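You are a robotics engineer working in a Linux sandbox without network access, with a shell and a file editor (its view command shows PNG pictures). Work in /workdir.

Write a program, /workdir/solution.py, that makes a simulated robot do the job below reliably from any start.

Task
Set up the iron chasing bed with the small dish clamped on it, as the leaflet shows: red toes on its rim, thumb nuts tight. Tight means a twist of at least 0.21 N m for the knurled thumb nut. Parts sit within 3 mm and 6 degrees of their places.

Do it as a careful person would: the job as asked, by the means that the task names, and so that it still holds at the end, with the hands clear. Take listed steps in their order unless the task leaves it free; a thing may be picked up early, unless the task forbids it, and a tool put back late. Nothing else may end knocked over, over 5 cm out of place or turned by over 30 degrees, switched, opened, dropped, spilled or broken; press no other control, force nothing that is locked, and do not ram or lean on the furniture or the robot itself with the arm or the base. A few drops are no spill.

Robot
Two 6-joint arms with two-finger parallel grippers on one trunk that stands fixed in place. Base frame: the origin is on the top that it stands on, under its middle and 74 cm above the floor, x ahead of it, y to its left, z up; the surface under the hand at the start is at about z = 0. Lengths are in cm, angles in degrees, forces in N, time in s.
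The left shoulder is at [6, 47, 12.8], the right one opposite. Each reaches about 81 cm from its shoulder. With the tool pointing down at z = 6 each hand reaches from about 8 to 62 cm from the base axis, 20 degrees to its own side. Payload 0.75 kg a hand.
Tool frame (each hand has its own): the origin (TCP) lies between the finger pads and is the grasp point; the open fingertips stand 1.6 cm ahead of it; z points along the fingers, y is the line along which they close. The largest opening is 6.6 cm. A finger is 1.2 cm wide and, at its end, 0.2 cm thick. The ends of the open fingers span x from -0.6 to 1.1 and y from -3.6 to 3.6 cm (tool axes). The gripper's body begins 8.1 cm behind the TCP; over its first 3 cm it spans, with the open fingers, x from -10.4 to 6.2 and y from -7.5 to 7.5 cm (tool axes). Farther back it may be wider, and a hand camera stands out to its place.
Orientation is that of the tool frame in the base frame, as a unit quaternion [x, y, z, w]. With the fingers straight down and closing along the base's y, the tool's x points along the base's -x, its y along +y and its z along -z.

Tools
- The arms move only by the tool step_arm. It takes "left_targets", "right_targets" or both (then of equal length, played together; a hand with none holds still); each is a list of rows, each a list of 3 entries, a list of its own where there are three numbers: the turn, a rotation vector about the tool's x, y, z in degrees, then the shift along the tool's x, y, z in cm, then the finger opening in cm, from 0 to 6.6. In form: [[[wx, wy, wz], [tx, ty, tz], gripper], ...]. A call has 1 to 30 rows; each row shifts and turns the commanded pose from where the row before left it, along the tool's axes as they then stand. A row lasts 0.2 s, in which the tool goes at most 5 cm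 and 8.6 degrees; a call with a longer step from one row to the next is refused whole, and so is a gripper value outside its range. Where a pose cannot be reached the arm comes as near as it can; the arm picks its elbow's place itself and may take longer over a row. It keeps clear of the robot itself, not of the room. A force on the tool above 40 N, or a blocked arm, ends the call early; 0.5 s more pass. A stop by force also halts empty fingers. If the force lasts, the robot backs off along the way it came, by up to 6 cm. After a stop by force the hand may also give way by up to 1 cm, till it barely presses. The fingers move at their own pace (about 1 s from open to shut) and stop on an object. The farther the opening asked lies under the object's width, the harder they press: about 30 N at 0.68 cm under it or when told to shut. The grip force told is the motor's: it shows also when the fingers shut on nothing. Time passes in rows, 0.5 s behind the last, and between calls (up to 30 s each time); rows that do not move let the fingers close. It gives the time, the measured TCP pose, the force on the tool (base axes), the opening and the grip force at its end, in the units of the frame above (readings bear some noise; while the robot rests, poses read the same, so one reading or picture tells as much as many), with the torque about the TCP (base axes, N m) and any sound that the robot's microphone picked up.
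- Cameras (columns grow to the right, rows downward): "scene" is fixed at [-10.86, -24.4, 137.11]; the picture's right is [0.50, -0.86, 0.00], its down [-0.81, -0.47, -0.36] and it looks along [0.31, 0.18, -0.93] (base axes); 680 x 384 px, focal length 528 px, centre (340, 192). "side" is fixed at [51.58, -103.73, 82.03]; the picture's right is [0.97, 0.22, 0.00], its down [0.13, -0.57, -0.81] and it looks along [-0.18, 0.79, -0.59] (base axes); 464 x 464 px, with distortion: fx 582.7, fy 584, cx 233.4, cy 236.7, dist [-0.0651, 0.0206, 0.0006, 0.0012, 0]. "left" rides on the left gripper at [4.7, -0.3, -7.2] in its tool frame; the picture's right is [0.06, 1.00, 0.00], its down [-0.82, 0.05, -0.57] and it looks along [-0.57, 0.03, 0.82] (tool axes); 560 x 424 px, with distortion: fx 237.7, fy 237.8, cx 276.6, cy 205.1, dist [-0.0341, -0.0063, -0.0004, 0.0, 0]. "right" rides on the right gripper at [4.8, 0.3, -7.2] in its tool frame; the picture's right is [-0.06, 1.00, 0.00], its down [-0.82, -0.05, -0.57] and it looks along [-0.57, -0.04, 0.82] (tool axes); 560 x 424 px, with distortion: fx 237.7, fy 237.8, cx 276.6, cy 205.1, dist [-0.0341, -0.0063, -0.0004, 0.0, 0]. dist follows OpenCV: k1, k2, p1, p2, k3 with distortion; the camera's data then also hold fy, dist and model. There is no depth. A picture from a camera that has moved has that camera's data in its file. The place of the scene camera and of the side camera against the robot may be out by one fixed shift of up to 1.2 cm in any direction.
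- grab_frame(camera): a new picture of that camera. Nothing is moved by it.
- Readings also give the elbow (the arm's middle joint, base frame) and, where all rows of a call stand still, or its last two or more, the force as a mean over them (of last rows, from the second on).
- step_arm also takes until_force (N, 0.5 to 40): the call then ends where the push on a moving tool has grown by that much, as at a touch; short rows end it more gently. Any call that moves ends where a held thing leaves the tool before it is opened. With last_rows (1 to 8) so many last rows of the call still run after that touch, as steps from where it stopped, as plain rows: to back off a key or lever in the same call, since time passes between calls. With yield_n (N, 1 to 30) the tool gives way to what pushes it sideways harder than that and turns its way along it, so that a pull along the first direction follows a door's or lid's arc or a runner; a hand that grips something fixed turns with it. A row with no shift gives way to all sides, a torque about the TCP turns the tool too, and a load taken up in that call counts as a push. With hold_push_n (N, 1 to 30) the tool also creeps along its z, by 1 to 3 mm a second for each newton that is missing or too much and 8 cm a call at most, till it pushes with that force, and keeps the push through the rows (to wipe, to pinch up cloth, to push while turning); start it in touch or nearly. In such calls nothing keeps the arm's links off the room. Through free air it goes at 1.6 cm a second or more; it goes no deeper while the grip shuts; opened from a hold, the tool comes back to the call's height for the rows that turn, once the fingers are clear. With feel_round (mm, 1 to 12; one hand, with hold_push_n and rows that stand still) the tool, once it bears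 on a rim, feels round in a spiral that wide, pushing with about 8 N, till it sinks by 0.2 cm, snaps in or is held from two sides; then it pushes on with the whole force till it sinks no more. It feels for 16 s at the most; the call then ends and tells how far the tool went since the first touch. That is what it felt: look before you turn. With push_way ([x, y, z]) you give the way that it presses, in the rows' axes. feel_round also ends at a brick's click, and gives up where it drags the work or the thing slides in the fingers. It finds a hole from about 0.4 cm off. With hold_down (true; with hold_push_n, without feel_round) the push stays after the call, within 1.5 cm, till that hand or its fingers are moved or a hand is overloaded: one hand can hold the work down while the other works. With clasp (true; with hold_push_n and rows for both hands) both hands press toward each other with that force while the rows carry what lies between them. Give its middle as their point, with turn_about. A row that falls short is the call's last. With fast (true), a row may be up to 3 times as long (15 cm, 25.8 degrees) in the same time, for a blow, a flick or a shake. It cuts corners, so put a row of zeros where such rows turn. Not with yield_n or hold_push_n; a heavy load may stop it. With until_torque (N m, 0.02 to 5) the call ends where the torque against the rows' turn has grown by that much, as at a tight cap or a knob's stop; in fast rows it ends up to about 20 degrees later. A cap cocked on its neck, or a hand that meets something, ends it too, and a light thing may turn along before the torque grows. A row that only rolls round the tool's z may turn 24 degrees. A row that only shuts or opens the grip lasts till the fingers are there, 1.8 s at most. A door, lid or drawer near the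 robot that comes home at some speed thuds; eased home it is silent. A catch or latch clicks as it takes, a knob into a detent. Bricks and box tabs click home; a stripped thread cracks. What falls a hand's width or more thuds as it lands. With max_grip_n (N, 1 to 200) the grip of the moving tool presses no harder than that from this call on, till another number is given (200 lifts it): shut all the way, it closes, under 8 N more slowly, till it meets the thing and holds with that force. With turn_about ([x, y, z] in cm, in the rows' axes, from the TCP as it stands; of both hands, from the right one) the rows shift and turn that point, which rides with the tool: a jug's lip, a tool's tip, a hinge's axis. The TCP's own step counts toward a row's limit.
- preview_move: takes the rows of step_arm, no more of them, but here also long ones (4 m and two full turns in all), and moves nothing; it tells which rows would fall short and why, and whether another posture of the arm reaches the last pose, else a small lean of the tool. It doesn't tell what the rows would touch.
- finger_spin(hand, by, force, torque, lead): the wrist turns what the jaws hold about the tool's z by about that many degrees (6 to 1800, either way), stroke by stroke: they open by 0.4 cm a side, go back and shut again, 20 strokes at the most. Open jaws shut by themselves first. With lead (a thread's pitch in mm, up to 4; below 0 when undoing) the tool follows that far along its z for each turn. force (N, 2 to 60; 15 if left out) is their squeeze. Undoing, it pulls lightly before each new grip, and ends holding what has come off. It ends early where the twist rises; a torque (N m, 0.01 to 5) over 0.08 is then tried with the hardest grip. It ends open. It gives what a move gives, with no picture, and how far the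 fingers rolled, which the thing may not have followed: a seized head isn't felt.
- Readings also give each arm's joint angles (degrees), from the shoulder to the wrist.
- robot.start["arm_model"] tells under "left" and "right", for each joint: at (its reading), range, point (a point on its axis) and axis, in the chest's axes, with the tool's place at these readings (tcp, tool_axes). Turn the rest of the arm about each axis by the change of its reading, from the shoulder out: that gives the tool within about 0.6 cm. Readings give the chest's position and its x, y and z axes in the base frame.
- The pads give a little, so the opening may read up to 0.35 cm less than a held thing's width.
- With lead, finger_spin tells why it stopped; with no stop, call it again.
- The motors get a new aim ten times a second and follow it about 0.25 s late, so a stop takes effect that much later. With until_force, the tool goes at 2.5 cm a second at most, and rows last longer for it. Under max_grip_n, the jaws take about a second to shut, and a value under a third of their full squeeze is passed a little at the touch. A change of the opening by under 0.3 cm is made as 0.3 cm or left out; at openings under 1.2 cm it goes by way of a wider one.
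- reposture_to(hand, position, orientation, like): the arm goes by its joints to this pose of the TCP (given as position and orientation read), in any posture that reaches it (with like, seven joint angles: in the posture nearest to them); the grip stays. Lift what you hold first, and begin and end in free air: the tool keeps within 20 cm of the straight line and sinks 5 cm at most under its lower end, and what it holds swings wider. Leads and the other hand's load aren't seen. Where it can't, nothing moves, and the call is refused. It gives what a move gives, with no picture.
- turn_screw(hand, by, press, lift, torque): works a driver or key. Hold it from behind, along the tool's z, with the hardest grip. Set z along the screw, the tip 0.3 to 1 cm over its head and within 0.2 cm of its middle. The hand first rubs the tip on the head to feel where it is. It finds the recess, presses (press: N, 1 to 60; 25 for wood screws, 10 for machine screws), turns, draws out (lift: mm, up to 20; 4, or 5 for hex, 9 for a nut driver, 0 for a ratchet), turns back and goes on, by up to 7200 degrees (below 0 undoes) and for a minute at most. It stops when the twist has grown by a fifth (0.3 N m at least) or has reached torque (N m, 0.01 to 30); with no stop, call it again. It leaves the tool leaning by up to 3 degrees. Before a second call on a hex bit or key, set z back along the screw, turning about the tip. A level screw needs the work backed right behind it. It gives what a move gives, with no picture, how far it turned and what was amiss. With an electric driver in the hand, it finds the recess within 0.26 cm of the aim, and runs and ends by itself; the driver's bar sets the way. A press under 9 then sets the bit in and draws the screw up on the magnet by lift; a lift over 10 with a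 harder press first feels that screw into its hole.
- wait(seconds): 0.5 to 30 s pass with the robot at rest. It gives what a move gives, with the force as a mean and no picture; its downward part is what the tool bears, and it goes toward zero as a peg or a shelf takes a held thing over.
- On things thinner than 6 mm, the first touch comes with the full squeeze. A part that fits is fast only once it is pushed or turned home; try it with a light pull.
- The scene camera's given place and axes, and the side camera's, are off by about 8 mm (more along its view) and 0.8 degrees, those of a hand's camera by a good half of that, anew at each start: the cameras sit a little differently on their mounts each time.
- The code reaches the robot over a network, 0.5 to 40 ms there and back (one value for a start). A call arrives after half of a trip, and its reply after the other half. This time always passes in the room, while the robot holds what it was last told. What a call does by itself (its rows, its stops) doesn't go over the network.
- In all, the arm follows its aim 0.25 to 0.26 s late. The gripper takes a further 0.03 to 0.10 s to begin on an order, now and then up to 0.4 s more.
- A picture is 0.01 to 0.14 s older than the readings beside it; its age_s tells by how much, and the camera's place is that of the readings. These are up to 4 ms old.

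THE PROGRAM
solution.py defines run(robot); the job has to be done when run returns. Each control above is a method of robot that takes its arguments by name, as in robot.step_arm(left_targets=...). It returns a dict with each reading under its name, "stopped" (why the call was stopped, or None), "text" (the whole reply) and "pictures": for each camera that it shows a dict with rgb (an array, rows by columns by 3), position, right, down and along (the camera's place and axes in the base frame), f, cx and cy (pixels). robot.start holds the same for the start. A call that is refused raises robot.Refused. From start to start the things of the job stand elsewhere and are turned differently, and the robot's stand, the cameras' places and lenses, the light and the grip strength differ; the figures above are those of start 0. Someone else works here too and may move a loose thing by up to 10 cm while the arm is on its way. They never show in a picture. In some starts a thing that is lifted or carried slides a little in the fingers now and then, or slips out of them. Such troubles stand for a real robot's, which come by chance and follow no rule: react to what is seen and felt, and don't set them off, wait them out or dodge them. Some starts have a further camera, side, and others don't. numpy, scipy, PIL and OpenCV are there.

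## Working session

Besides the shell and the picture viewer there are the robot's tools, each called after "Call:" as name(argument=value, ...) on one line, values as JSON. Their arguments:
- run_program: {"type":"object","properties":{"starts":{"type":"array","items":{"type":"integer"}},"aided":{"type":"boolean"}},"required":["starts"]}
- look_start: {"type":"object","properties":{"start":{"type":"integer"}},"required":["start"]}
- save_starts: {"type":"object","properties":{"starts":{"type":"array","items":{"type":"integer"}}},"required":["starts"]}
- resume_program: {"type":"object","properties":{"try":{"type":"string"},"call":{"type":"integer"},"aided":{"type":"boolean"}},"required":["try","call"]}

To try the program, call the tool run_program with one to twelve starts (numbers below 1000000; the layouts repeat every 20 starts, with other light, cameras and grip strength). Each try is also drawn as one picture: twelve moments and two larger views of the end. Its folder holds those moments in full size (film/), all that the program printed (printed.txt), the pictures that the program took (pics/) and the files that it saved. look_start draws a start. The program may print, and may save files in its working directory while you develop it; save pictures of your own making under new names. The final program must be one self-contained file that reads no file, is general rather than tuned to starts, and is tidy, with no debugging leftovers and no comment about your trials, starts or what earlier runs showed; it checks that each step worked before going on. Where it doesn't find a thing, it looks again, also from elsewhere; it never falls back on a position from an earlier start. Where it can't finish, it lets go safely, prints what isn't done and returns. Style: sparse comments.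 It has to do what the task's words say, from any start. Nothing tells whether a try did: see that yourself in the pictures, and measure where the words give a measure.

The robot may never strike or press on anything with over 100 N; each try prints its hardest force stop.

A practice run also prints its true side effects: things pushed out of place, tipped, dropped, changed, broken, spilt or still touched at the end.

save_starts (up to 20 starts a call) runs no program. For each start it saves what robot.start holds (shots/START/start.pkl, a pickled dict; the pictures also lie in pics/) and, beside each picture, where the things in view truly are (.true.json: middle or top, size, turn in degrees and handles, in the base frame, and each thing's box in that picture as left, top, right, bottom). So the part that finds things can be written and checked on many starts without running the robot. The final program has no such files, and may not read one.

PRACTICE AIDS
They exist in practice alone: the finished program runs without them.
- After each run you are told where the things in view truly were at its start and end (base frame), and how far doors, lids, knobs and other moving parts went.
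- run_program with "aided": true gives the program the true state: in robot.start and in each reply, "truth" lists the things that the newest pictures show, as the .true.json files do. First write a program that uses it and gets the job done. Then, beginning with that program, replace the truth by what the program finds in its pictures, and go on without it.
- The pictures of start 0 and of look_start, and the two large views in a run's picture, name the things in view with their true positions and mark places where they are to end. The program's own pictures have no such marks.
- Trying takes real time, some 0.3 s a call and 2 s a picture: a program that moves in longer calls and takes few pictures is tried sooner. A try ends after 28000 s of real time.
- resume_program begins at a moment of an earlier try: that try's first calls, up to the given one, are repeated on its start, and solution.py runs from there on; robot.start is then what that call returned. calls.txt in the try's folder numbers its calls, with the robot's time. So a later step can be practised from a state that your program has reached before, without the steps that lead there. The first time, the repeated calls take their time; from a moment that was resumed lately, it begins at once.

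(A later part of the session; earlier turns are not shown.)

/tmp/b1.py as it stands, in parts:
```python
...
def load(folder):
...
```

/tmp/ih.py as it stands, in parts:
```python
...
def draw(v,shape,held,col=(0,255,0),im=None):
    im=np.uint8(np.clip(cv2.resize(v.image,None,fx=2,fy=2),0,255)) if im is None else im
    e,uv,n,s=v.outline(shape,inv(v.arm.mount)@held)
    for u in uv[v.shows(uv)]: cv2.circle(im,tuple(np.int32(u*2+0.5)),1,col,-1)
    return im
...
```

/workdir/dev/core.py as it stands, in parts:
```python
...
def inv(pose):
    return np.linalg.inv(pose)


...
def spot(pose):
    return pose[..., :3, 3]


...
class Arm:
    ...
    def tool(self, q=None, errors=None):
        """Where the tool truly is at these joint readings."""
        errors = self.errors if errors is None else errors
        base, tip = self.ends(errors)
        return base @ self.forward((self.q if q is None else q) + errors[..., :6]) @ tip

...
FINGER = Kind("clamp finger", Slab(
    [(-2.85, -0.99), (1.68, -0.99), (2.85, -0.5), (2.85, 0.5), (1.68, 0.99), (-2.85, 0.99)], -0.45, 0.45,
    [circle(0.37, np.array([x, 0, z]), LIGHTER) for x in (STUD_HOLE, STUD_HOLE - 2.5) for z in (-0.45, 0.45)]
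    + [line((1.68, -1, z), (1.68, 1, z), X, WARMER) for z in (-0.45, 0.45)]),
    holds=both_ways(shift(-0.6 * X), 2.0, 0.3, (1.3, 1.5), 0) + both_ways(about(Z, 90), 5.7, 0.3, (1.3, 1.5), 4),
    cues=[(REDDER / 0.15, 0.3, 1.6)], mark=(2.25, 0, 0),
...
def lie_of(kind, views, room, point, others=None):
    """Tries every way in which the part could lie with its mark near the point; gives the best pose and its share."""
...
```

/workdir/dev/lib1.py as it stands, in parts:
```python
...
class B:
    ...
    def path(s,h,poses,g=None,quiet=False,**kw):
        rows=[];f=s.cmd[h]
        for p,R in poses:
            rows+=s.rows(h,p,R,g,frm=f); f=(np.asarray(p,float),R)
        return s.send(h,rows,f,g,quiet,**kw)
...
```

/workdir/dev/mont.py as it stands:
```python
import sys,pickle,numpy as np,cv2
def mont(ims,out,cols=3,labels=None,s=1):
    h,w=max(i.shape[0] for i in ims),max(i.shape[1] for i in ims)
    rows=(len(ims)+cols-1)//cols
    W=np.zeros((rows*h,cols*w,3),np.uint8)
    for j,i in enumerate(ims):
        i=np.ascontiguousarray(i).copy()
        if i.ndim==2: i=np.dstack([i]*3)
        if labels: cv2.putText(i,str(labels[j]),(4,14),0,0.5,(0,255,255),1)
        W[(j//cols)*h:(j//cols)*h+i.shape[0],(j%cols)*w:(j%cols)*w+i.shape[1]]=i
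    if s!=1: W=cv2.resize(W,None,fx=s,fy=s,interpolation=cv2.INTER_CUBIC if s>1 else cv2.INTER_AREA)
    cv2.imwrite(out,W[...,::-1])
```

Call:
run_program(starts=[340,341,342,343,344,345,346,347,348,349,350,351], aided=true)

```text
start 340: the program ran to its end; ended at 1817 s after 1060 calls; force stops 0; side effects: none; picture: runs/026_start340/film.png
truly, at the start (base frame, cm): iron chasing bed middle [36.0, 2.5, 4.7], turned -90.0 degrees; round steel stake middle [36.2, -28.8, 1.8], turned -45.0 degrees; wooden backing ring middle [44.5, -18.0, 1.8], turned -90.0 degrees; small scribed dish middle [40.9, 30.8, 2.0], turned -119.0 degrees; clamp pillar middle [18.1, 16.9, 1.8], turned -146.0 degrees; red-toed clamp finger middle [47.6, -29.9, 1.5], turned 161.0 degrees; clamp pillar middle [17.4, -3.4, 0.9], turned 91.0 degrees; red-toed clamp finger middle [43.5, -35.3, 1.5], turned 160.0 degrees; clamp pillar middle [24.3, 31.1, 2.8], turned 25.0 degrees; red-toed clamp finger middle [33.3, -21.4, 1.5], turned 165.0 degrees; knurled thumb nut middle [25.6, -19.1, 1.9], turned 165.0 degrees; knurled thumb nut middle [19.6, -33.5, 0.9], turned 129.0 degrees; knurled thumb nut middle [26.4, -24.4, 1.9], turned 82.0 degrees; beige felt board middle [36.0, 2.5, 0.5], turned -90.0 degrees; leaflet middle [62.8, 4.0, 13.3], turned -92.0 degrees
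truly, at the end (base frame, cm): iron chasing bed middle [36.1, 2.5, 4.7], turned -90.0 degrees; round steel stake middle [36.1, 2.6, 3.6], turned -16.0 degrees; wooden backing ring middle [36.1, 2.5, 3.6], turned -31.0 degrees; small scribed dish middle [36.0, 2.6, 5.4], turned -112.0 degrees; clamp pillar middle [44.5, 2.6, 4.6], turned -98.0 degrees; red-toed clamp finger middle [31.6, 10.3, 6.9], turned 120.0 degrees; clamp pillar middle [31.9, -4.7, 4.6], turned -97.0 degrees; red-toed clamp finger middle [31.5, -5.3, 6.9], turned -120.0 degrees; clamp pillar middle [31.8, 9.9, 4.6], turned 8.0 degrees; red-toed clamp finger middle [45.0, 2.5, 6.9], turned 1.0 degrees; knurled thumb nut middle [44.5, 2.5, 8.2], turned 173.0 degrees; knurled thumb nut middle [31.8, -4.8, 8.2], turned 162.0 degrees; knurled thumb nut middle [31.9, 9.9, 8.2], turned 37.0 degrees
INJECTED DROP of dish at [34.2  9.6 13.8] | INJECTED DROP of clamp finger at [ 40.2 -17.5  10.5] | INJECTED DROP of thumb nut at [ 25.9 -18.6   9.1] | INJECTED DROP of thumb nut at [ 26.3 -22.2   9.1]

start 341: the program ran to its end; ended at 1816 s after 1077 calls; force stops 0; side effects: none; picture: runs/026_start341/film.png
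truly, at the start (base frame, cm): iron chasing bed middle [31.0, 2.5, 4.7], turned -90.0 degrees; round steel stake middle [27.3, -34.1, 1.8], turned -51.0 degrees; wooden backing ring middle [42.6, -18.4, 1.8], turned 83.0 degrees; small scribed dish middle [41.2, 33.4, 2.0], turned 83.0 degrees; clamp pillar middle [10.9, 17.3, 1.8], turned -95.0 degrees; red-toed clamp finger middle [28.5, -15.5, 1.5], turned -180.0 degrees; clamp pillar middle [25.6, 29.7, 2.8], turned -80.0 degrees; red-toed clamp finger middle [30.8, -23.1, 1.5], turned 58.0 degrees; clamp pillar middle [13.9, 30.6, 1.8], turned 78.0 degrees; red-toed clamp finger middle [38.1, -34.5, 1.5], turned 115.0 degrees; knurled thumb nut middle [12.0, -32.3, 0.9], turned 59.0 degrees; knurled thumb nut middle [13.7, -5.9, 0.9], turned -29.0 degrees; knurled thumb nut middle [13.4, -17.7, 0.9], turned 40.0 degrees; beige felt board middle [31.0, 2.5, 0.5], turned -90.0 degrees; leaflet middle [58.5, 2.5, 13.3], turned -90.0 degrees
truly, at the end (base frame, cm): iron chasing bed middle [31.0, 2.6, 4.7], turned -90.0 degrees; round steel stake middle [31.0, 2.5, 3.6], turned -74.0 degrees; wooden backing ring middle [31.1, 2.5, 3.6], turned 120.0 degrees; small scribed dish middle [31.0, 2.6, 5.4], turned 38.0 degrees; clamp pillar middle [26.8, 10.0, 4.6], turned -83.0 degrees; red-toed clamp finger middle [40.0, 2.7, 6.9], turned 0.0 degrees; clamp pillar middle [39.5, 2.5, 4.6], turned -71.0 degrees; red-toed clamp finger middle [26.6, 10.4, 6.9], turned 120.0 degrees; clamp pillar middle [26.7, -4.8, 4.6], turned 177.0 degrees; red-toed clamp finger middle [26.5, -5.2, 6.9], turned -120.0 degrees; knurled thumb nut middle [26.8, -4.7, 8.2], turned 20.0 degrees; knurled thumb nut middle [39.5, 2.6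, 8.2], turned -49.0 degrees; knurled thumb nut middle [26.8, 9.9, 8.2], turned -25.0 degrees
INJECTED DROP of stake at [ 35.8 -11.4  11.8] | INJECTED DROP of clamp finger at [36.4 -7.2 12.5] | the clamp finger does not go onto its seat | INJECTED DROP of clamp finger at [ 31.2 -11.2  11.1] | INJECTED DROP of thumb nut at [28.  -3.7 13.4]

start 342: the program ran to its end; ended at 2143 s after 1246 calls; force stops 0; side effects: none; picture: runs/026_start342/film.png
truly, at the start (base frame, cm): iron chasing bed middle [31.0, 2.5, 4.7], turned -90.0 degrees; round steel stake middle [42.6, -36.5, 1.5], turned 67.0 degrees; wooden backing ring middle [39.5, -18.0, 1.8], turned -90.0 degrees; small scribed dish middle [27.3, 32.2, 2.0], turned -100.0 degrees; clamp pillar middle [14.4, 11.7, 1.8], turned 155.0 degrees; red-toed clamp finger middle [27.4, -20.0, 1.5], turned 163.0 degrees; clamp pillar middle [12.5, -1.6, 0.9], turned 93.0 degrees; red-toed clamp finger middle [46.9, -29.4, 0.9], turned -90.0 degrees; clamp pillar middle [14.6, 25.9, 1.8], turned 95.0 degrees; red-toed clamp finger middle [32.5, -29.1, 1.5], turned 88.0 degrees; knurled thumb nut middle [19.7, -22.6, 1.9], turned 105.0 degrees; knurled thumb nut middle [18.1, -36.9, 1.3], turned 179.0 degrees; knurled thumb nut middle [12.8, -15.5, 0.9], turned 62.0 degrees; beige felt board middle [31.0, 2.5, 0.5], turned -90.0 degrees; leaflet middle [57.9, 4.0, 13.3], turned -90.0 degrees
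truly, at the end (base frame, cm): iron chasing bed middle [31.0, 2.4, 4.7], turned -90.0 degrees; round steel stake middle [31.0, 2.5, 3.6], turned -138.0 degrees; wooden backing ring middle [31.0, 2.5, 3.6], turned -65.0 degrees; small scribed dish middle [31.0, 2.4, 5.4], turned -145.0 degrees; clamp pillar middle [39.4, 2.4, 4.6], turned -145.0 degrees; red-toed clamp finger middle [40.0, 2.4, 6.9], turned 1.0 degrees; clamp pillar middle [26.8, 9.7, 4.6], turned 143.0 degrees; red-toed clamp finger middle [26.4, -5.3, 6.9], turned -120.0 degrees; clamp pillar middle [26.7, -4.8, 4.6], turned 158.0 degrees; red-toed clamp finger middle [26.5, 10.2, 6.9], turned 119.0 degrees; knurled thumb nut middle [39.4, 2.4, 8.2], turned 88.0 degrees; knurled thumb nut middle [26.7, -4.9, 8.2], turned -154.0 degrees; knurled thumb nut middle [26.8, 9.8, 8.2], turned 40.0 degrees
INJECTED DROP of ring at [39.4 -6.6  9.2] | INJECTED DROP of pillar at [34.3  1.9 12.7] | INJECTED DROP of pillar at [12.4 14.  20.4] | the right arm was held up: stopped in row 10 (right hand): the held thing left the tool; the commanded pose is now the measured one | INJECTED DROP of thumb nut at [29.  -9.5 12.5] | the right arm was held up: stopped in row 6 (right hand): the held thing left the tool; the commanded pose is now the measured one | the left arm was held up: stopped in row 9 (left hand): the held thing left the tool; the commanded pose is now the measured one | the right arm would run into the robot

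start 343: the program ran to its end; ended at 1640 s after 924 calls; force stops 0; side effects: none; picture: runs/026_start343/film.png
truly, at the start (base frame, cm): iron chasing bed middle [36.4, 7.5, 4.7], turned -90.0 degrees; round steel stake middle [45.2, -22.5, 1.8], turned 135.0 degrees; wooden backing ring middle [44.9, -13.0, 1.8], turned -90.0 degrees; small scribed dish middle [39.4, 41.2, 2.0], turned 175.0 degrees; clamp pillar middle [18.5, 26.7, 0.9], turned -90.0 degrees; red-toed clamp finger middle [34.4, -17.3, 1.5], turned -132.0 degrees; clamp pillar middle [19.2, 14.4, 0.9], turned 85.0 degrees; red-toed clamp finger middle [39.6, -29.7, 1.5], turned -137.0 degrees; clamp pillar middle [30.6, 30.0, 2.8], turned 104.0 degrees; red-toed clamp finger middle [33.8, -23.5, 1.5], turned 180.0 degrees; knurled thumb nut middle [16.6, -8.9, 0.9], turned 21.0 degrees; knurled thumb nut middle [18.9, -28.6, 0.9], turned -170.0 degrees; knurled thumb nut middle [26.6, -29.7, 1.9], turned 88.0 degrees; beige felt board middle [36.4, 7.5, 0.5], turned -90.0 degrees; leaflet middle [64.3, 7.1, 13.3], turned -90.0 degrees
truly, at the end (base frame, cm): iron chasing bed middle [36.4, 7.5, 4.7], turned -90.0 degrees; round steel stake middle [36.4, 7.6, 3.6], turned 154.0 degrees; wooden backing ring middle [36.4, 7.6, 3.6], turned 55.0 degrees; small scribed dish middle [36.4, 7.5, 5.4], turned 101.0 degrees; clamp pillar middle [32.1, 0.2, 4.6], turned -82.0 degrees; red-toed clamp finger middle [45.4, 7.4, 6.9], turned 0.0 degrees; clamp pillar middle [32.1, 14.8, 4.6], turned -22.0 degrees; red-toed clamp finger middle [31.9, -0.2, 6.9], turned -120.0 degrees; clamp pillar middle [44.9, 7.4, 4.6], turned 129.0 degrees; red-toed clamp finger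 middle [31.9, 15.3, 6.9], turned 120.0 degrees; knurled thumb nut middle [44.8, 7.5, 8.2], turned 41.0 degrees; knurled thumb nut middle [32.2, 0.2, 8.2], turned -158.0 degrees; knurled thumb nut middle [32.2, 14.8, 8.2], turned 132.0 degrees; beige felt board middle [36.4, 7.5, 0.5], turned -90.0 degrees
INJECTED DROP of stake at [41.3  0.5  9.9] | INJECTED DROP of pillar at [20.5 26.3 10.5] | INJECTED DROP of dish at [42.9 42.4 17.6] | INJECTED DROP of clamp finger at [ 27.5 -10.    9.3]

start 344: the program ran to its end; ended at 1786 s after 1040 calls; force stops 0; side effects: none; picture: runs/026_start344/film.png
truly, at the start (base frame, cm): iron chasing bed middle [36.0, 7.5, 4.7], turned -88.0 degrees; round steel stake middle [34.8, -9.0, 1.8], turned 82.0 degrees; wooden backing ring middle [45.1, -12.8, 1.8], turned -88.0 degrees; small scribed dish middle [41.7, 37.5, 2.0], turned -72.0 degrees; clamp pillar middle [19.5, 4.3, 1.8], turned 140.0 degrees; red-toed clamp finger middle [35.1, -25.0, 1.5], turned 11.0 degrees; clamp pillar middle [20.1, 41.8, 2.8], turned -63.0 degrees; red-toed clamp finger middle [46.0, -22.3, 1.5], turned -162.0 degrees; clamp pillar middle [21.0, 23.5, 2.8], turned 132.0 degrees; red-toed clamp finger middle [39.2, -29.3, 1.5], turned 17.0 degrees; knurled thumb nut middle [27.1, -30.7, 1.9], turned -8.0 degrees; knurled thumb nut middle [26.0, -12.3, 1.9], turned -73.0 degrees; knurled thumb nut middle [17.1, -20.7, 0.9], turned -108.0 degrees; beige felt board middle [36.0, 7.5, 0.5], turned -88.0 degrees; leaflet middle [64.7, 3.8, 13.3], turned -90.0 degrees
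truly, at the end (base frame, cm): iron chasing bed middle [35.9, 7.5, 4.7], turned -88.0 degrees; round steel stake middle [35.9, 7.5, 3.6], turned 100.0 degrees; wooden backing ring middle [35.9, 7.4, 3.6], turned 13.0 degrees; small scribed dish middle [35.9, 7.5, 5.4], turned -91.0 degrees; clamp pillar middle [44.4, 7.7, 4.6], turned -171.0 degrees; red-toed clamp finger middle [31.2, 15.1, 6.9], turned 119.0 degrees; clamp pillar middle [31.9, 0.1, 4.6], turned -7.0 degrees; red-toed clamp finger middle [45.0, 7.7, 6.9], turned 2.0 degrees; clamp pillar middle [31.5, 14.6, 4.6], turned 141.0 degrees; red-toed clamp finger middle [31.7, -0.5, 6.9], turned -119.0 degrees; knurled thumb nut middle [31.9, 0.0, 8.2], turned 1.0 degrees; knurled thumb nut middle [44.4, 7.7, 8.2], turned -27.0 degrees; knurled thumb nut middle [31.5, 14.7, 8.2], turned 77.0 degrees; beige felt board middle [35.9, 7.5, 0.5], turned -88.0 degrees
INJECTED DROP of ring at [37.8  2.2 12.5] | INJECTED DROP of pillar at [34.1 21.8 15.2] | INJECTED DROP of clamp finger at [23.6 -6.3  8.9] | INJECTED DROP of thumb nut at [31.7 -5.7 13.6]

start 345: the program ran to its end; ended at 1600 s after 899 calls; force stops 0; side effects: none; picture: runs/026_start345/film.png
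truly, at the start (base frame, cm): iron chasing bed middle [31.5, 5.7, 4.7], turned -90.0 degrees; round steel stake middle [45.2, -33.1, 1.5], turned 43.0 degrees; wooden backing ring middle [39.7, -13.5, 1.8], turned 14.0 degrees; small scribed dish middle [37.0, 29.7, 2.0], turned -90.0 degrees; clamp pillar middle [12.9, 22.1, 1.8], turned 164.0 degrees; red-toed clamp finger middle [28.9, -12.3, 1.5], turned 180.0 degrees; clamp pillar middle [10.7, 17.7, 1.8], turned -79.0 degrees; red-toed clamp finger middle [31.4, -30.6, 1.5], turned -62.0 degrees; clamp pillar middle [23.3, 41.0, 2.8], turned -81.0 degrees; red-toed clamp finger middle [28.3, -22.7, 1.5], turned 123.0 degrees; knurled thumb nut middle [12.7, -14.3, 0.9], turned -57.0 degrees; knurled thumb nut middle [15.4, -2.7, 1.0], turned -26.0 degrees; knurled thumb nut middle [11.9, 2.5, 0.9], turned 168.0 degrees; beige felt board middle [31.5, 5.7, 0.5], turned -90.0 degrees; leaflet middle [58.2, 0.9, 13.3], turned -91.0 degrees
truly, at the end (base frame, cm): iron chasing bed middle [31.4, 5.7, 4.7], turned -90.0 degrees; round steel stake middle [31.4, 5.8, 3.6], turned -163.0 degrees; wooden backing ring middle [31.4, 5.7, 3.6], turned 74.0 degrees; small scribed dish middle [31.5, 5.6, 5.4], turned -109.0 degrees; clamp pillar middle [27.3, 13.0, 4.6], turned -173.0 degrees; red-toed clamp finger middle [40.5, 5.8, 6.9], turned 0.0 degrees; clamp pillar middle [39.9, 5.7, 4.6], turned 51.0 degrees; red-toed clamp finger middle [27.0, -2.0, 6.9], turned -120.0 degrees; clamp pillar middle [27.2, -1.5, 4.6], turned -174.0 degrees; red-toed clamp finger middle [26.9, 13.4, 6.9], turned 119.0 degrees; knurled thumb nut middle [27.2, -1.6, 8.2], turned -87.0 degrees; knurled thumb nut middle [39.9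, 5.7, 8.2], turned -137.0 degrees; knurled thumb nut middle [27.2, 13.1, 8.2], turned 118.0 degrees; beige felt board middle [31.4, 5.7, 0.5], turned -90.0 degrees
INJECTED DROP of pillar at [31.9  5.4 13. ] | INJECTED DROP of clamp finger at [38.8  3.  12.2] | INJECTED DROP of clamp finger at [ 33.9 -10.   11.3] | INJECTED DROP of thumb nut at [7.7 9.7 9.2]

start 346: the program ran to its end; ended at 1609 s after 915 calls; force stops 0; side effects: none; picture: runs/026_start346/film.png
truly, at the start (base frame, cm): iron chasing bed middle [36.3, 10.0, 4.7], turned -91.0 degrees; round steel stake middle [49.3, -21.4, 1.8], turned 128.0 degrees; wooden backing ring middle [44.3, -10.7, 1.8], turned -91.0 degrees; small scribed dish middle [43.0, 44.6, 2.0], turned 112.0 degrees; clamp pillar middle [30.1, 46.3, 2.8], turned -42.0 degrees; red-toed clamp finger middle [35.1, -13.6, 1.5], turned -53.0 degrees; clamp pillar middle [22.6, 45.0, 2.8], turned 5.0 degrees; red-toed clamp finger middle [37.0, -26.0, 1.5], turned -165.0 degrees; clamp pillar middle [26.0, 43.9, 2.8], turned -92.0 degrees; red-toed clamp finger middle [41.8, -19.1, 1.5], turned 166.0 degrees; knurled thumb nut middle [20.0, 4.3, 1.0], turned 68.0 degrees; knurled thumb nut middle [25.2, -27.2, 1.9], turned -179.0 degrees; knurled thumb nut middle [27.4, -21.1, 1.9], turned -91.0 degrees; beige felt board middle [36.3, 10.0, 0.5], turned -91.0 degrees; leaflet middle [64.5, 5.1, 13.3], turned -90.0 degrees
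truly, at the end (base frame, cm): iron chasing bed middle [36.2, 10.0, 4.7], turned -91.0 degrees; round steel stake middle [36.2, 10.1, 3.6], turned 43.0 degrees; wooden backing ring middle [36.3, 10.1, 3.6], turned 14.0 degrees; small scribed dish middle [36.2, 10.0, 5.4], turned 116.0 degrees; clamp pillar middle [32.2, 17.4, 4.6], turned -84.0 degrees; red-toed clamp finger middle [45.2, 9.8, 6.9], turned -1.0 degrees; clamp pillar middle [31.8, 2.9, 4.6], turned -100.0 degrees; red-toed clamp finger middle [31.6, 2.2, 6.9], turned -125.0 degrees; clamp pillar middle [44.8, 9.8, 4.6], turned -83.0 degrees; red-toed clamp finger middle [31.9, 17.9, 6.9], turned 118.0 degrees; knurled thumb nut middle [44.7, 9.8, 8.2], turned 24.0 degrees; knurled thumb nut middle [31.8, 2.8, 8.2], turned -175.0 degrees; knurled thumb nut middle [32.2, 17.4, 8.2], turned -86.0 degrees; beige felt board middle [36.3, 10.0, 0.5], turned -91.0 degrees
INJECTED DROP of pillar at [32.8 41.5 10.3] | INJECTED DROP of pillar at [36.  14.  14.8] | INJECTED DROP of clamp finger at [34.8 -3.3 11.1] | INJECTED DROP of thumb nut at [31.8 -8.4 13.1]

start 347: the program ran to its end; ended at 1562 s after 941 calls; force stops 0; side effects: none; picture: runs/026_start347/film.png
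truly, at the start (base frame, cm): iron chasing bed middle [31.0, 2.5, 4.7], turned -90.0 degrees; round steel stake middle [43.9, -26.6, 1.8], turned 67.0 degrees; wooden backing ring middle [39.5, -18.0, 1.8], turned -90.0 degrees; small scribed dish middle [31.5, 31.6, 2.0], turned 33.0 degrees; clamp pillar middle [18.7, 26.5, 2.8], turned 145.0 degrees; red-toed clamp finger middle [27.5, -21.3, 1.5], turned -167.0 degrees; clamp pillar middle [19.0, 37.3, 2.8], turned -107.0 degrees; red-toed clamp finger middle [42.1, -36.2, 1.3], turned -103.0 degrees; clamp pillar middle [13.1, 24.4, 1.8], turned -166.0 degrees; red-toed clamp finger middle [31.6, -29.7, 1.5], turned 123.0 degrees; knurled thumb nut middle [14.4, -9.4, 0.9], turned -26.0 degrees; knurled thumb nut middle [15.0, -1.1, 1.0], turned 110.0 degrees; knurled thumb nut middle [24.0, -29.7, 1.9], turned 21.0 degrees; beige felt board middle [31.0, 2.5, 0.5], turned -90.0 degrees; leaflet middle [59.3, 0.7, 13.3], turned -90.0 degrees
truly, at the end (base frame, cm): iron chasing bed middle [31.0, 2.6, 4.7], turned -90.0 degrees; round steel stake middle [31.0, 2.6, 3.6], turned 84.0 degrees; wooden backing ring middle [31.0, 2.5, 3.6], turned -69.0 degrees; small scribed dish middle [31.0, 2.6, 5.4], turned -1.0 degrees; clamp pillar middle [39.5, 2.5, 4.6], turned 173.0 degrees; red-toed clamp finger middle [40.0, 2.6, 6.9], turned 0.0 degrees; clamp pillar middle [26.7, -4.8, 4.6], turned -36.0 degrees; red-toed clamp finger middle [26.5, -5.2, 6.9], turned -120.0 degrees; clamp pillar middle [26.7, 9.8, 4.6], turned -172.0 degrees; red-toed clamp finger middle [26.5, 10.4, 6.9], turned 120.0 degrees; knurled thumb nut middle [26.8, 9.9, 8.2], turned -97.0 degrees; knurled thumb nut middle [39.4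, 2.6, 8.2], turned 58.0 degrees; knurled thumb nut middle [26.8, -4.7, 8.2], turned 20.0 degrees
INJECTED DROP of stake at [ 42.9 -14.7   9.4] | the pillar is no longer where it was | the pillar has slid too far out of the fingers | INJECTED DROP of clamp finger at [ 37.3 -11.7  11.4] | INJECTED DROP of clamp finger at [ 40.3 -22.8  10.1] | INJECTED DROP of thumb nut at [31.8 -0.5 13.4]

start 348: the program ran to its end; ended at 2072 s after 1219 calls; force stops 0; side effects: none; picture: runs/026_start348/film.png
truly, at the start (base frame, cm): iron chasing bed middle [31.1, 4.2, 4.7], turned -89.0 degrees; round steel stake middle [45.0, -28.6, 1.8], turned 18.0 degrees; wooden backing ring middle [39.9, -16.2, 1.8], turned -89.0 degrees; small scribed dish middle [36.5, 39.2, 2.0], turned -129.0 degrees; clamp pillar middle [25.3, 25.2, 2.8], turned -23.0 degrees; red-toed clamp finger middle [35.2, -33.6, 1.5], turned -145.0 degrees; clamp pillar middle [23.1, 39.7, 2.8], turned 1.0 degrees; red-toed clamp finger middle [27.6, -25.1, 1.5], turned -51.0 degrees; clamp pillar middle [12.5, 14.7, 1.8], turned -39.0 degrees; red-toed clamp finger middle [31.5, -14.5, 1.5], turned -73.0 degrees; knurled thumb nut middle [16.8, -35.1, 1.0], turned -5.0 degrees; knurled thumb nut middle [22.4, -15.2, 1.9], turned 52.0 degrees; knurled thumb nut middle [24.5, -31.6, 1.9], turned 27.0 degrees; beige felt board middle [31.1, 4.2, 0.5], turned -89.0 degrees; leaflet middle [58.8, 1.8, 13.3], turned -90.0 degrees
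truly, at the end (base frame, cm): iron chasing bed middle [31.1, 4.2, 4.7], turned -89.0 degrees; round steel stake middle [31.1, 4.2, 3.6], turned 47.0 degrees; wooden backing ring middle [31.2, 4.2, 3.6], turned -76.0 degrees; small scribed dish middle [31.0, 4.2, 5.4], turned -161.0 degrees; clamp pillar middle [39.6, 4.2, 4.6], turned 7.0 degrees; red-toed clamp finger middle [26.7, -3.7, 6.9], turned -120.0 degrees; clamp pillar middle [27.0, -3.2, 4.6], turned 158.0 degrees; red-toed clamp finger middle [26.6, 11.9, 6.9], turned 120.0 degrees; clamp pillar middle [26.8, 11.4, 4.6], turned -21.0 degrees; red-toed clamp finger middle [40.1, 4.3, 6.9], turned 0.0 degrees; knurled thumb nut middle [26.8, 11.4, 8.2], turned -1.0 degrees; knurled thumb nut middle [39.6, 4.3, 8.2], turned 89.0 degrees; knurled thumb nut middle [27.0, -3.2, 8.2], turned -29.0 degrees; beige felt board middle [31.1, 4.2, 0.5], turned -89.0 degrees
INJECTED DROP of pillar at [31.5  4.9 14.6] | INJECTED DROP of clamp finger at [ 27.1 -24.3  15.2] | INJECTED DROP of thumb nut at [ 18.2 -16.7   9.2] | no thumb nut was found | INJECTED DROP of thumb nut at [ 27.6 -23.8  11.2]

start 349: the program ran to its end; ended at 1797 s after 1041 calls; force stops 0; side effects: none; picture: runs/026_start349/film.png
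truly, at the start (base frame, cm): iron chasing bed middle [31.6, 10.0, 4.7], turned -98.0 degrees; round steel stake middle [47.1, -28.2, 1.4], turned 107.0 degrees; wooden backing ring middle [39.5, -18.0, 1.8], turned -90.0 degrees; small scribed dish middle [40.7, 33.2, 2.0], turned -96.0 degrees; clamp pillar middle [15.0, 15.8, 1.8], turned -96.0 degrees; red-toed clamp finger middle [28.4, -15.5, 1.5], turned 180.0 degrees; clamp pillar middle [12.4, 10.3, 1.8], turned 174.0 degrees; red-toed clamp finger middle [27.1, -20.0, 1.5], turned -14.0 degrees; clamp pillar middle [17.9, 39.1, 2.8], turned 5.0 degrees; red-toed clamp finger middle [35.6, -33.1, 1.5], turned 17.0 degrees; knurled thumb nut middle [10.5, -17.2, 0.9], turned -5.0 degrees; knurled thumb nut middle [19.5, -30.8, 1.9], turned 162.0 degrees; knurled thumb nut middle [14.4, -35.3, 0.9], turned 112.0 degrees; beige felt board middle [31.0, 2.5, 0.5], turned -90.0 degrees; leaflet middle [59.0, 0.5, 13.3], turned -93.0 degrees
truly, at the end (base frame, cm): iron chasing bed middle [31.7, 10.0, 4.7], turned -98.0 degrees; round steel stake middle [31.7, 10.0, 3.6], turned 166.0 degrees; wooden backing ring middle [31.8, 10.1, 3.6], turned 52.0 degrees; small scribed dish middle [31.7, 10.0, 5.4], turned -72.0 degrees; clamp pillar middle [28.5, 17.8, 4.6], turned -166.0 degrees; red-toed clamp finger middle [40.7, 8.7, 6.9], turned -8.0 degrees; clamp pillar middle [40.1, 8.8, 4.6], turned -136.0 degrees; red-toed clamp finger middle [28.3, 18.3, 6.9], turned 112.0 degrees; clamp pillar middle [26.5, 3.3, 4.6], turned -89.0 degrees; red-toed clamp finger middle [26.1, 3.0, 6.9], turned -128.0 degrees; knurled thumb nut middle [40.1, 8.9, 8.2], turned 18.0 degrees; knurled thumb nut middle [28.5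, 17.8, 8.2], turned 178.0 degrees; knurled thumb nut middle [26.5, 3.3, 8.2], turned 88.0 degrees
INJECTED DROP of ring at [ 37.2 -16.8   8.9] | the left arm was held up: stopped in row 6 (left hand): the held thing left the tool; the commanded pose is now the measured one | INJECTED DROP of pillar at [12.  11.2  9.4] | the clamp finger is no longer where it was | INJECTED DROP of thumb nut at [13.1 -7.6  9.1]

start 350: the program ran to its end; ended at 1874 s after 1093 calls; force stops 0; side effects: none; picture: runs/026_start350/film.png
truly, at the start (base frame, cm): iron chasing bed middle [31.0, 2.5, 4.7], turned -90.0 degrees; round steel stake middle [28.9, -13.3, 1.8], turned -88.0 degrees; wooden backing ring middle [39.5, -18.0, 1.8], turned -90.0 degrees; small scribed dish middle [32.9, 31.2, 2.0], turned 140.0 degrees; clamp pillar middle [13.1, 12.6, 1.8], turned 126.0 degrees; red-toed clamp finger middle [36.6, -35.8, 1.3], turned -155.0 degrees; clamp pillar middle [12.7, 18.8, 1.8], turned 107.0 degrees; red-toed clamp finger middle [36.7, -29.0, 1.5], turned 151.0 degrees; clamp pillar middle [16.4, 32.9, 2.8], turned 24.0 degrees; red-toed clamp finger middle [47.2, -26.5, 1.1], turned -136.0 degrees; knurled thumb nut middle [16.9, -19.6, 1.9], turned -44.0 degrees; knurled thumb nut middle [13.7, -29.8, 0.9], turned 63.0 degrees; knurled thumb nut middle [13.8, -6.1, 0.9], turned 31.0 degrees; beige felt board middle [31.0, 2.5, 0.5], turned -90.0 degrees; leaflet middle [58.8, 4.3, 13.3], turned -90.0 degrees
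truly, at the end (base frame, cm): iron chasing bed middle [31.0, 2.5, 4.7], turned -90.0 degrees; round steel stake middle [30.9, 2.5, 3.6], turned -45.0 degrees; wooden backing ring middle [31.0, 2.4, 3.6], turned -65.0 degrees; small scribed dish middle [31.0, 2.5, 5.4], turned 101.0 degrees; clamp pillar middle [39.5, 2.5, 4.6], turned -173.0 degrees; red-toed clamp finger middle [26.5, -5.3, 6.9], turned -120.0 degrees; clamp pillar middle [26.8, 9.8, 4.6], turned 96.0 degrees; red-toed clamp finger middle [26.5, 10.3, 6.9], turned 120.0 degrees; clamp pillar middle [26.8, -4.9, 4.6], turned 96.0 degrees; red-toed clamp finger middle [39.9, 2.4, 6.9], turned 0.0 degrees; knurled thumb nut middle [26.8, 9.8, 8.2], turned -25.0 degrees; knurled thumb nut middle [26.7, -4.8, 8.2], turned -78.0 degrees; knurled thumb nut middle [39.4, 2.5, 8.2], turned -180.0 degrees
INJECTED DROP of stake at [30.6 -6.4 14.4] | the left arm was held up: stopped in row 8 (left hand): the held thing left the tool; the commanded pose is now the measured one | the left arm was held up: stopped in row 7 (left hand): the held thing left the tool; the commanded pose is now the measured one | INJECTED DROP of clamp finger at [ 34.5 -16.6  10.9] | INJECTED DROP of thumb nut at [33.1 -0.9 12.8] | INJECTED DROP of thumb nut at [ 17.4 -22.7  10.7]

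start 351: the program ran to its end; ended at 1294 s after 739 calls; force stops 0; side effects: none; picture: runs/026_start351/film.png
truly, at the start (base frame, cm): iron chasing bed middle [36.6, 11.5, 4.7], turned -89.0 degrees; round steel stake middle [51.0, -24.7, 1.8], turned -29.0 degrees; wooden backing ring middle [45.5, -8.8, 1.8], turned -89.0 degrees; small scribed dish middle [40.6, 42.9, 2.0], turned -64.0 degrees; clamp pillar middle [25.0, 32.1, 2.8], turned 146.0 degrees; red-toed clamp finger middle [34.4, -6.5, 1.5], turned -179.0 degrees; clamp pillar middle [18.6, 26.4, 0.9], turned 91.0 degrees; red-toed clamp finger middle [40.7, -19.0, 1.5], turned 152.0 degrees; clamp pillar middle [19.1, 14.2, 1.8], turned -32.0 degrees; red-toed clamp finger middle [38.5, -25.9, 1.5], turned -14.0 degrees; knurled thumb nut middle [15.6, -23.4, 0.9], turned 93.0 degrees; knurled thumb nut middle [22.4, -12.4, 1.9], turned -179.0 degrees; knurled thumb nut middle [20.8, 4.5, 1.0], turned -60.0 degrees; beige felt board middle [36.6, 11.5, 0.5], turned -89.0 degrees; leaflet middle [64.4, 8.2, 13.3], turned -91.0 degrees
truly, at the end (base frame, cm): iron chasing bed middle [36.6, 11.5, 4.7], turned -89.0 degrees; round steel stake middle [36.7, 11.5, 3.6], turned 69.0 degrees; wooden backing ring middle [36.7, 11.5, 3.6], turned 134.0 degrees; small scribed dish middle [36.7, 11.6, 5.4], turned -92.0 degrees; clamp pillar middle [32.3, 18.7, 4.6], turned 143.0 degrees; red-toed clamp finger middle [45.4, -0.3, 2.0], turned 72.0 degrees; clamp pillar middle [32.6, 4.1, 4.6], turned 34.0 degrees; red-toed clamp finger middle [45.7, 11.6, 6.9], turned 1.0 degrees; clamp pillar middle [45.2, 11.6, 4.6], turned 8.0 degrees; red-toed clamp finger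 middle [32.1, 19.3, 6.9], turned 121.0 degrees; knurled thumb nut middle [15.6, -23.4, 0.9], turned 93.0 degrees; knurled thumb nut middle [22.4, -12.4, 1.9], turned -179.0 degrees; knurled thumb nut middle [20.8, 4.5, 1.0], turned -60.0 degrees; beige felt board middle [36.6, 11.5, 0.5], turned -89.0 degrees; leaflet middle [64.4, 8.2, 13.3], turned -91.0 degrees
INJECTED DROP of pillar at [16.5 16.7  8.9] | INJECTED DROP of clamp finger at [42.   5.6 13.8] | the clamp finger cannot be gripped where it lies | the clamp finger cannot be gripped where it lies | the clamp finger cannot be gripped where it lies | the clamp finger cannot be gripped where it lies | the clamp finger cannot be gripped where it lies | the clamp finger cannot be gripped where it lies | the clamp finger cannot be gripped where it lies | the clamp finger cannot be gripped where it lies | the clamp finger cannot be gripped where it lies | NOT FINISHED a clamp finger could not be put in place
```

```bash
cd /workdir; grep -n -A14 "INJECTED DROP of clamp" runs/026_start351/log.txt | cut -c1-200; cat > /tmp/v.py <<'E'
import sys; sys.path.insert(0,'/tmp')
from b1 import *
from ih import draw
from mont import mont
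L,job,state,view=load('026_start351'); state('end'); room=job.room
idx=[i for i,p in enumerate(L['pics']) if p['tag'].endswith('choose/examine')][-2:]; views=[view(i) for i in idx]
pose,sh=lie_of(FINGER,views,room,np.array([45.4,-0.3,2.0])); print(pose,sh,spot(room.bed))
print([t for t in L['pics'][idx[0]]['truth'] if 'finger' in t['name']])
mont([draw(v,FINGER.shape,inv(v.arm.tool(v.q))@pose) for v in views],'/tmp/m.png',2,None,0.85)
pickle.dump(pose,open('/tmp/pose351.pkl','wb'))
E
python3 /tmp/v.py
```

```text
124:INJECTED DROP of clamp finger at [42.   5.6 13.8]
125-  385 check_bed [36.38 11.86  2.8 ] [0.   0.   1.73]
126-  394 take_stock missing [] cpu 62
127-  400 lie_of clamp finger [45.25  0.1   2.07] sh 0.57 T[-0.08 -0.07  0.07] tilt 91/90
128-  408 lie_of clamp finger [ 40.78 -18.66   1.39] sh 0.72 T[-0.09 -0.08 -0.11] tilt 4/0
129-  408 choose clamp finger right cost 10.9 final False open 3.6 tilt 4->0 from [ 40.78 -18.66   1.39] to [15.   -4.5   0.45] q [ 77.  35.  87.   1.  59. -14.]
130-  412 refit sh 0.71 d [ 0.03 -0.01 -0.1 ]
131-  418 pick held 1.93 F 21.3
132-  421 in_hand sh 0.65 d [-0.02 -0.02 -0.02] [ 0.1 -0.2  0.3] op 1.93 T[-0.07  0.22 -0.13] tilt 0/4
133-  433 lie_of clamp finger [45.27  0.07  2.14] sh 0.53 T[-0.06 -0.11  0.14] tilt 92/90
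134-  439 lie_of clamp finger [15.   -4.68  0.46] sh 0.63 T[-0.1   0.03 -0.04] tilt 4/0
135-  439 choose clamp finger left cost 1.4 final True open 3.6 tilt 4->0 from [15.   -4.68  0.46] to [45.33 12.13  6.85] q [-41.  50.  48.  -2.  80. -40.]
136-  443 refit sh 0.81 d [-0.04 -0.08 -0.18]
137-  450 pick held 1.96 F 21.2
138-  453 in_hand sh 0.64 d [-0.05 -0.02 -0.04] [-0.1 -0.4  0.1] op 1.93 T[-0.02 -0.06 -0.01] tilt 0/3
[[-0.31 -0.03 -0.95 45.29]
 [-0.95  0.02  0.31  0.05]
 [ 0.01  1.   -0.03  2.13]
 [ 0.    0.    0.    1.  ]] 0.5435884987832006 [36.38 11.86  2.8 ]
[{'name': 'red-toed clamp finger', 'centre': [45.4, -0.3, 2.0], 'size': [5.7, 2.0, 0.9], 'yaw': 72.0, 'tilt': 90, 'foot_top_z': [1.0, 3.0]}, {'name': 'red-toed clamp finger', 'centre': [45.7, 11.6, 6.9], 'size': [5.7, 2.0, 0.9], 'yaw': 1.0, 'tilt': 0, 'foot_top_z': [6.5, 7.4]}, {'name': 'red-toed clamp finger', 'centre': [32.1, 19.3, 6.9], 'size': [5.7, 2.0, 0.9], 'yaw': 121.0, 'tilt': 0, 'foot_top_z': [6.5, 7.4]}]
```

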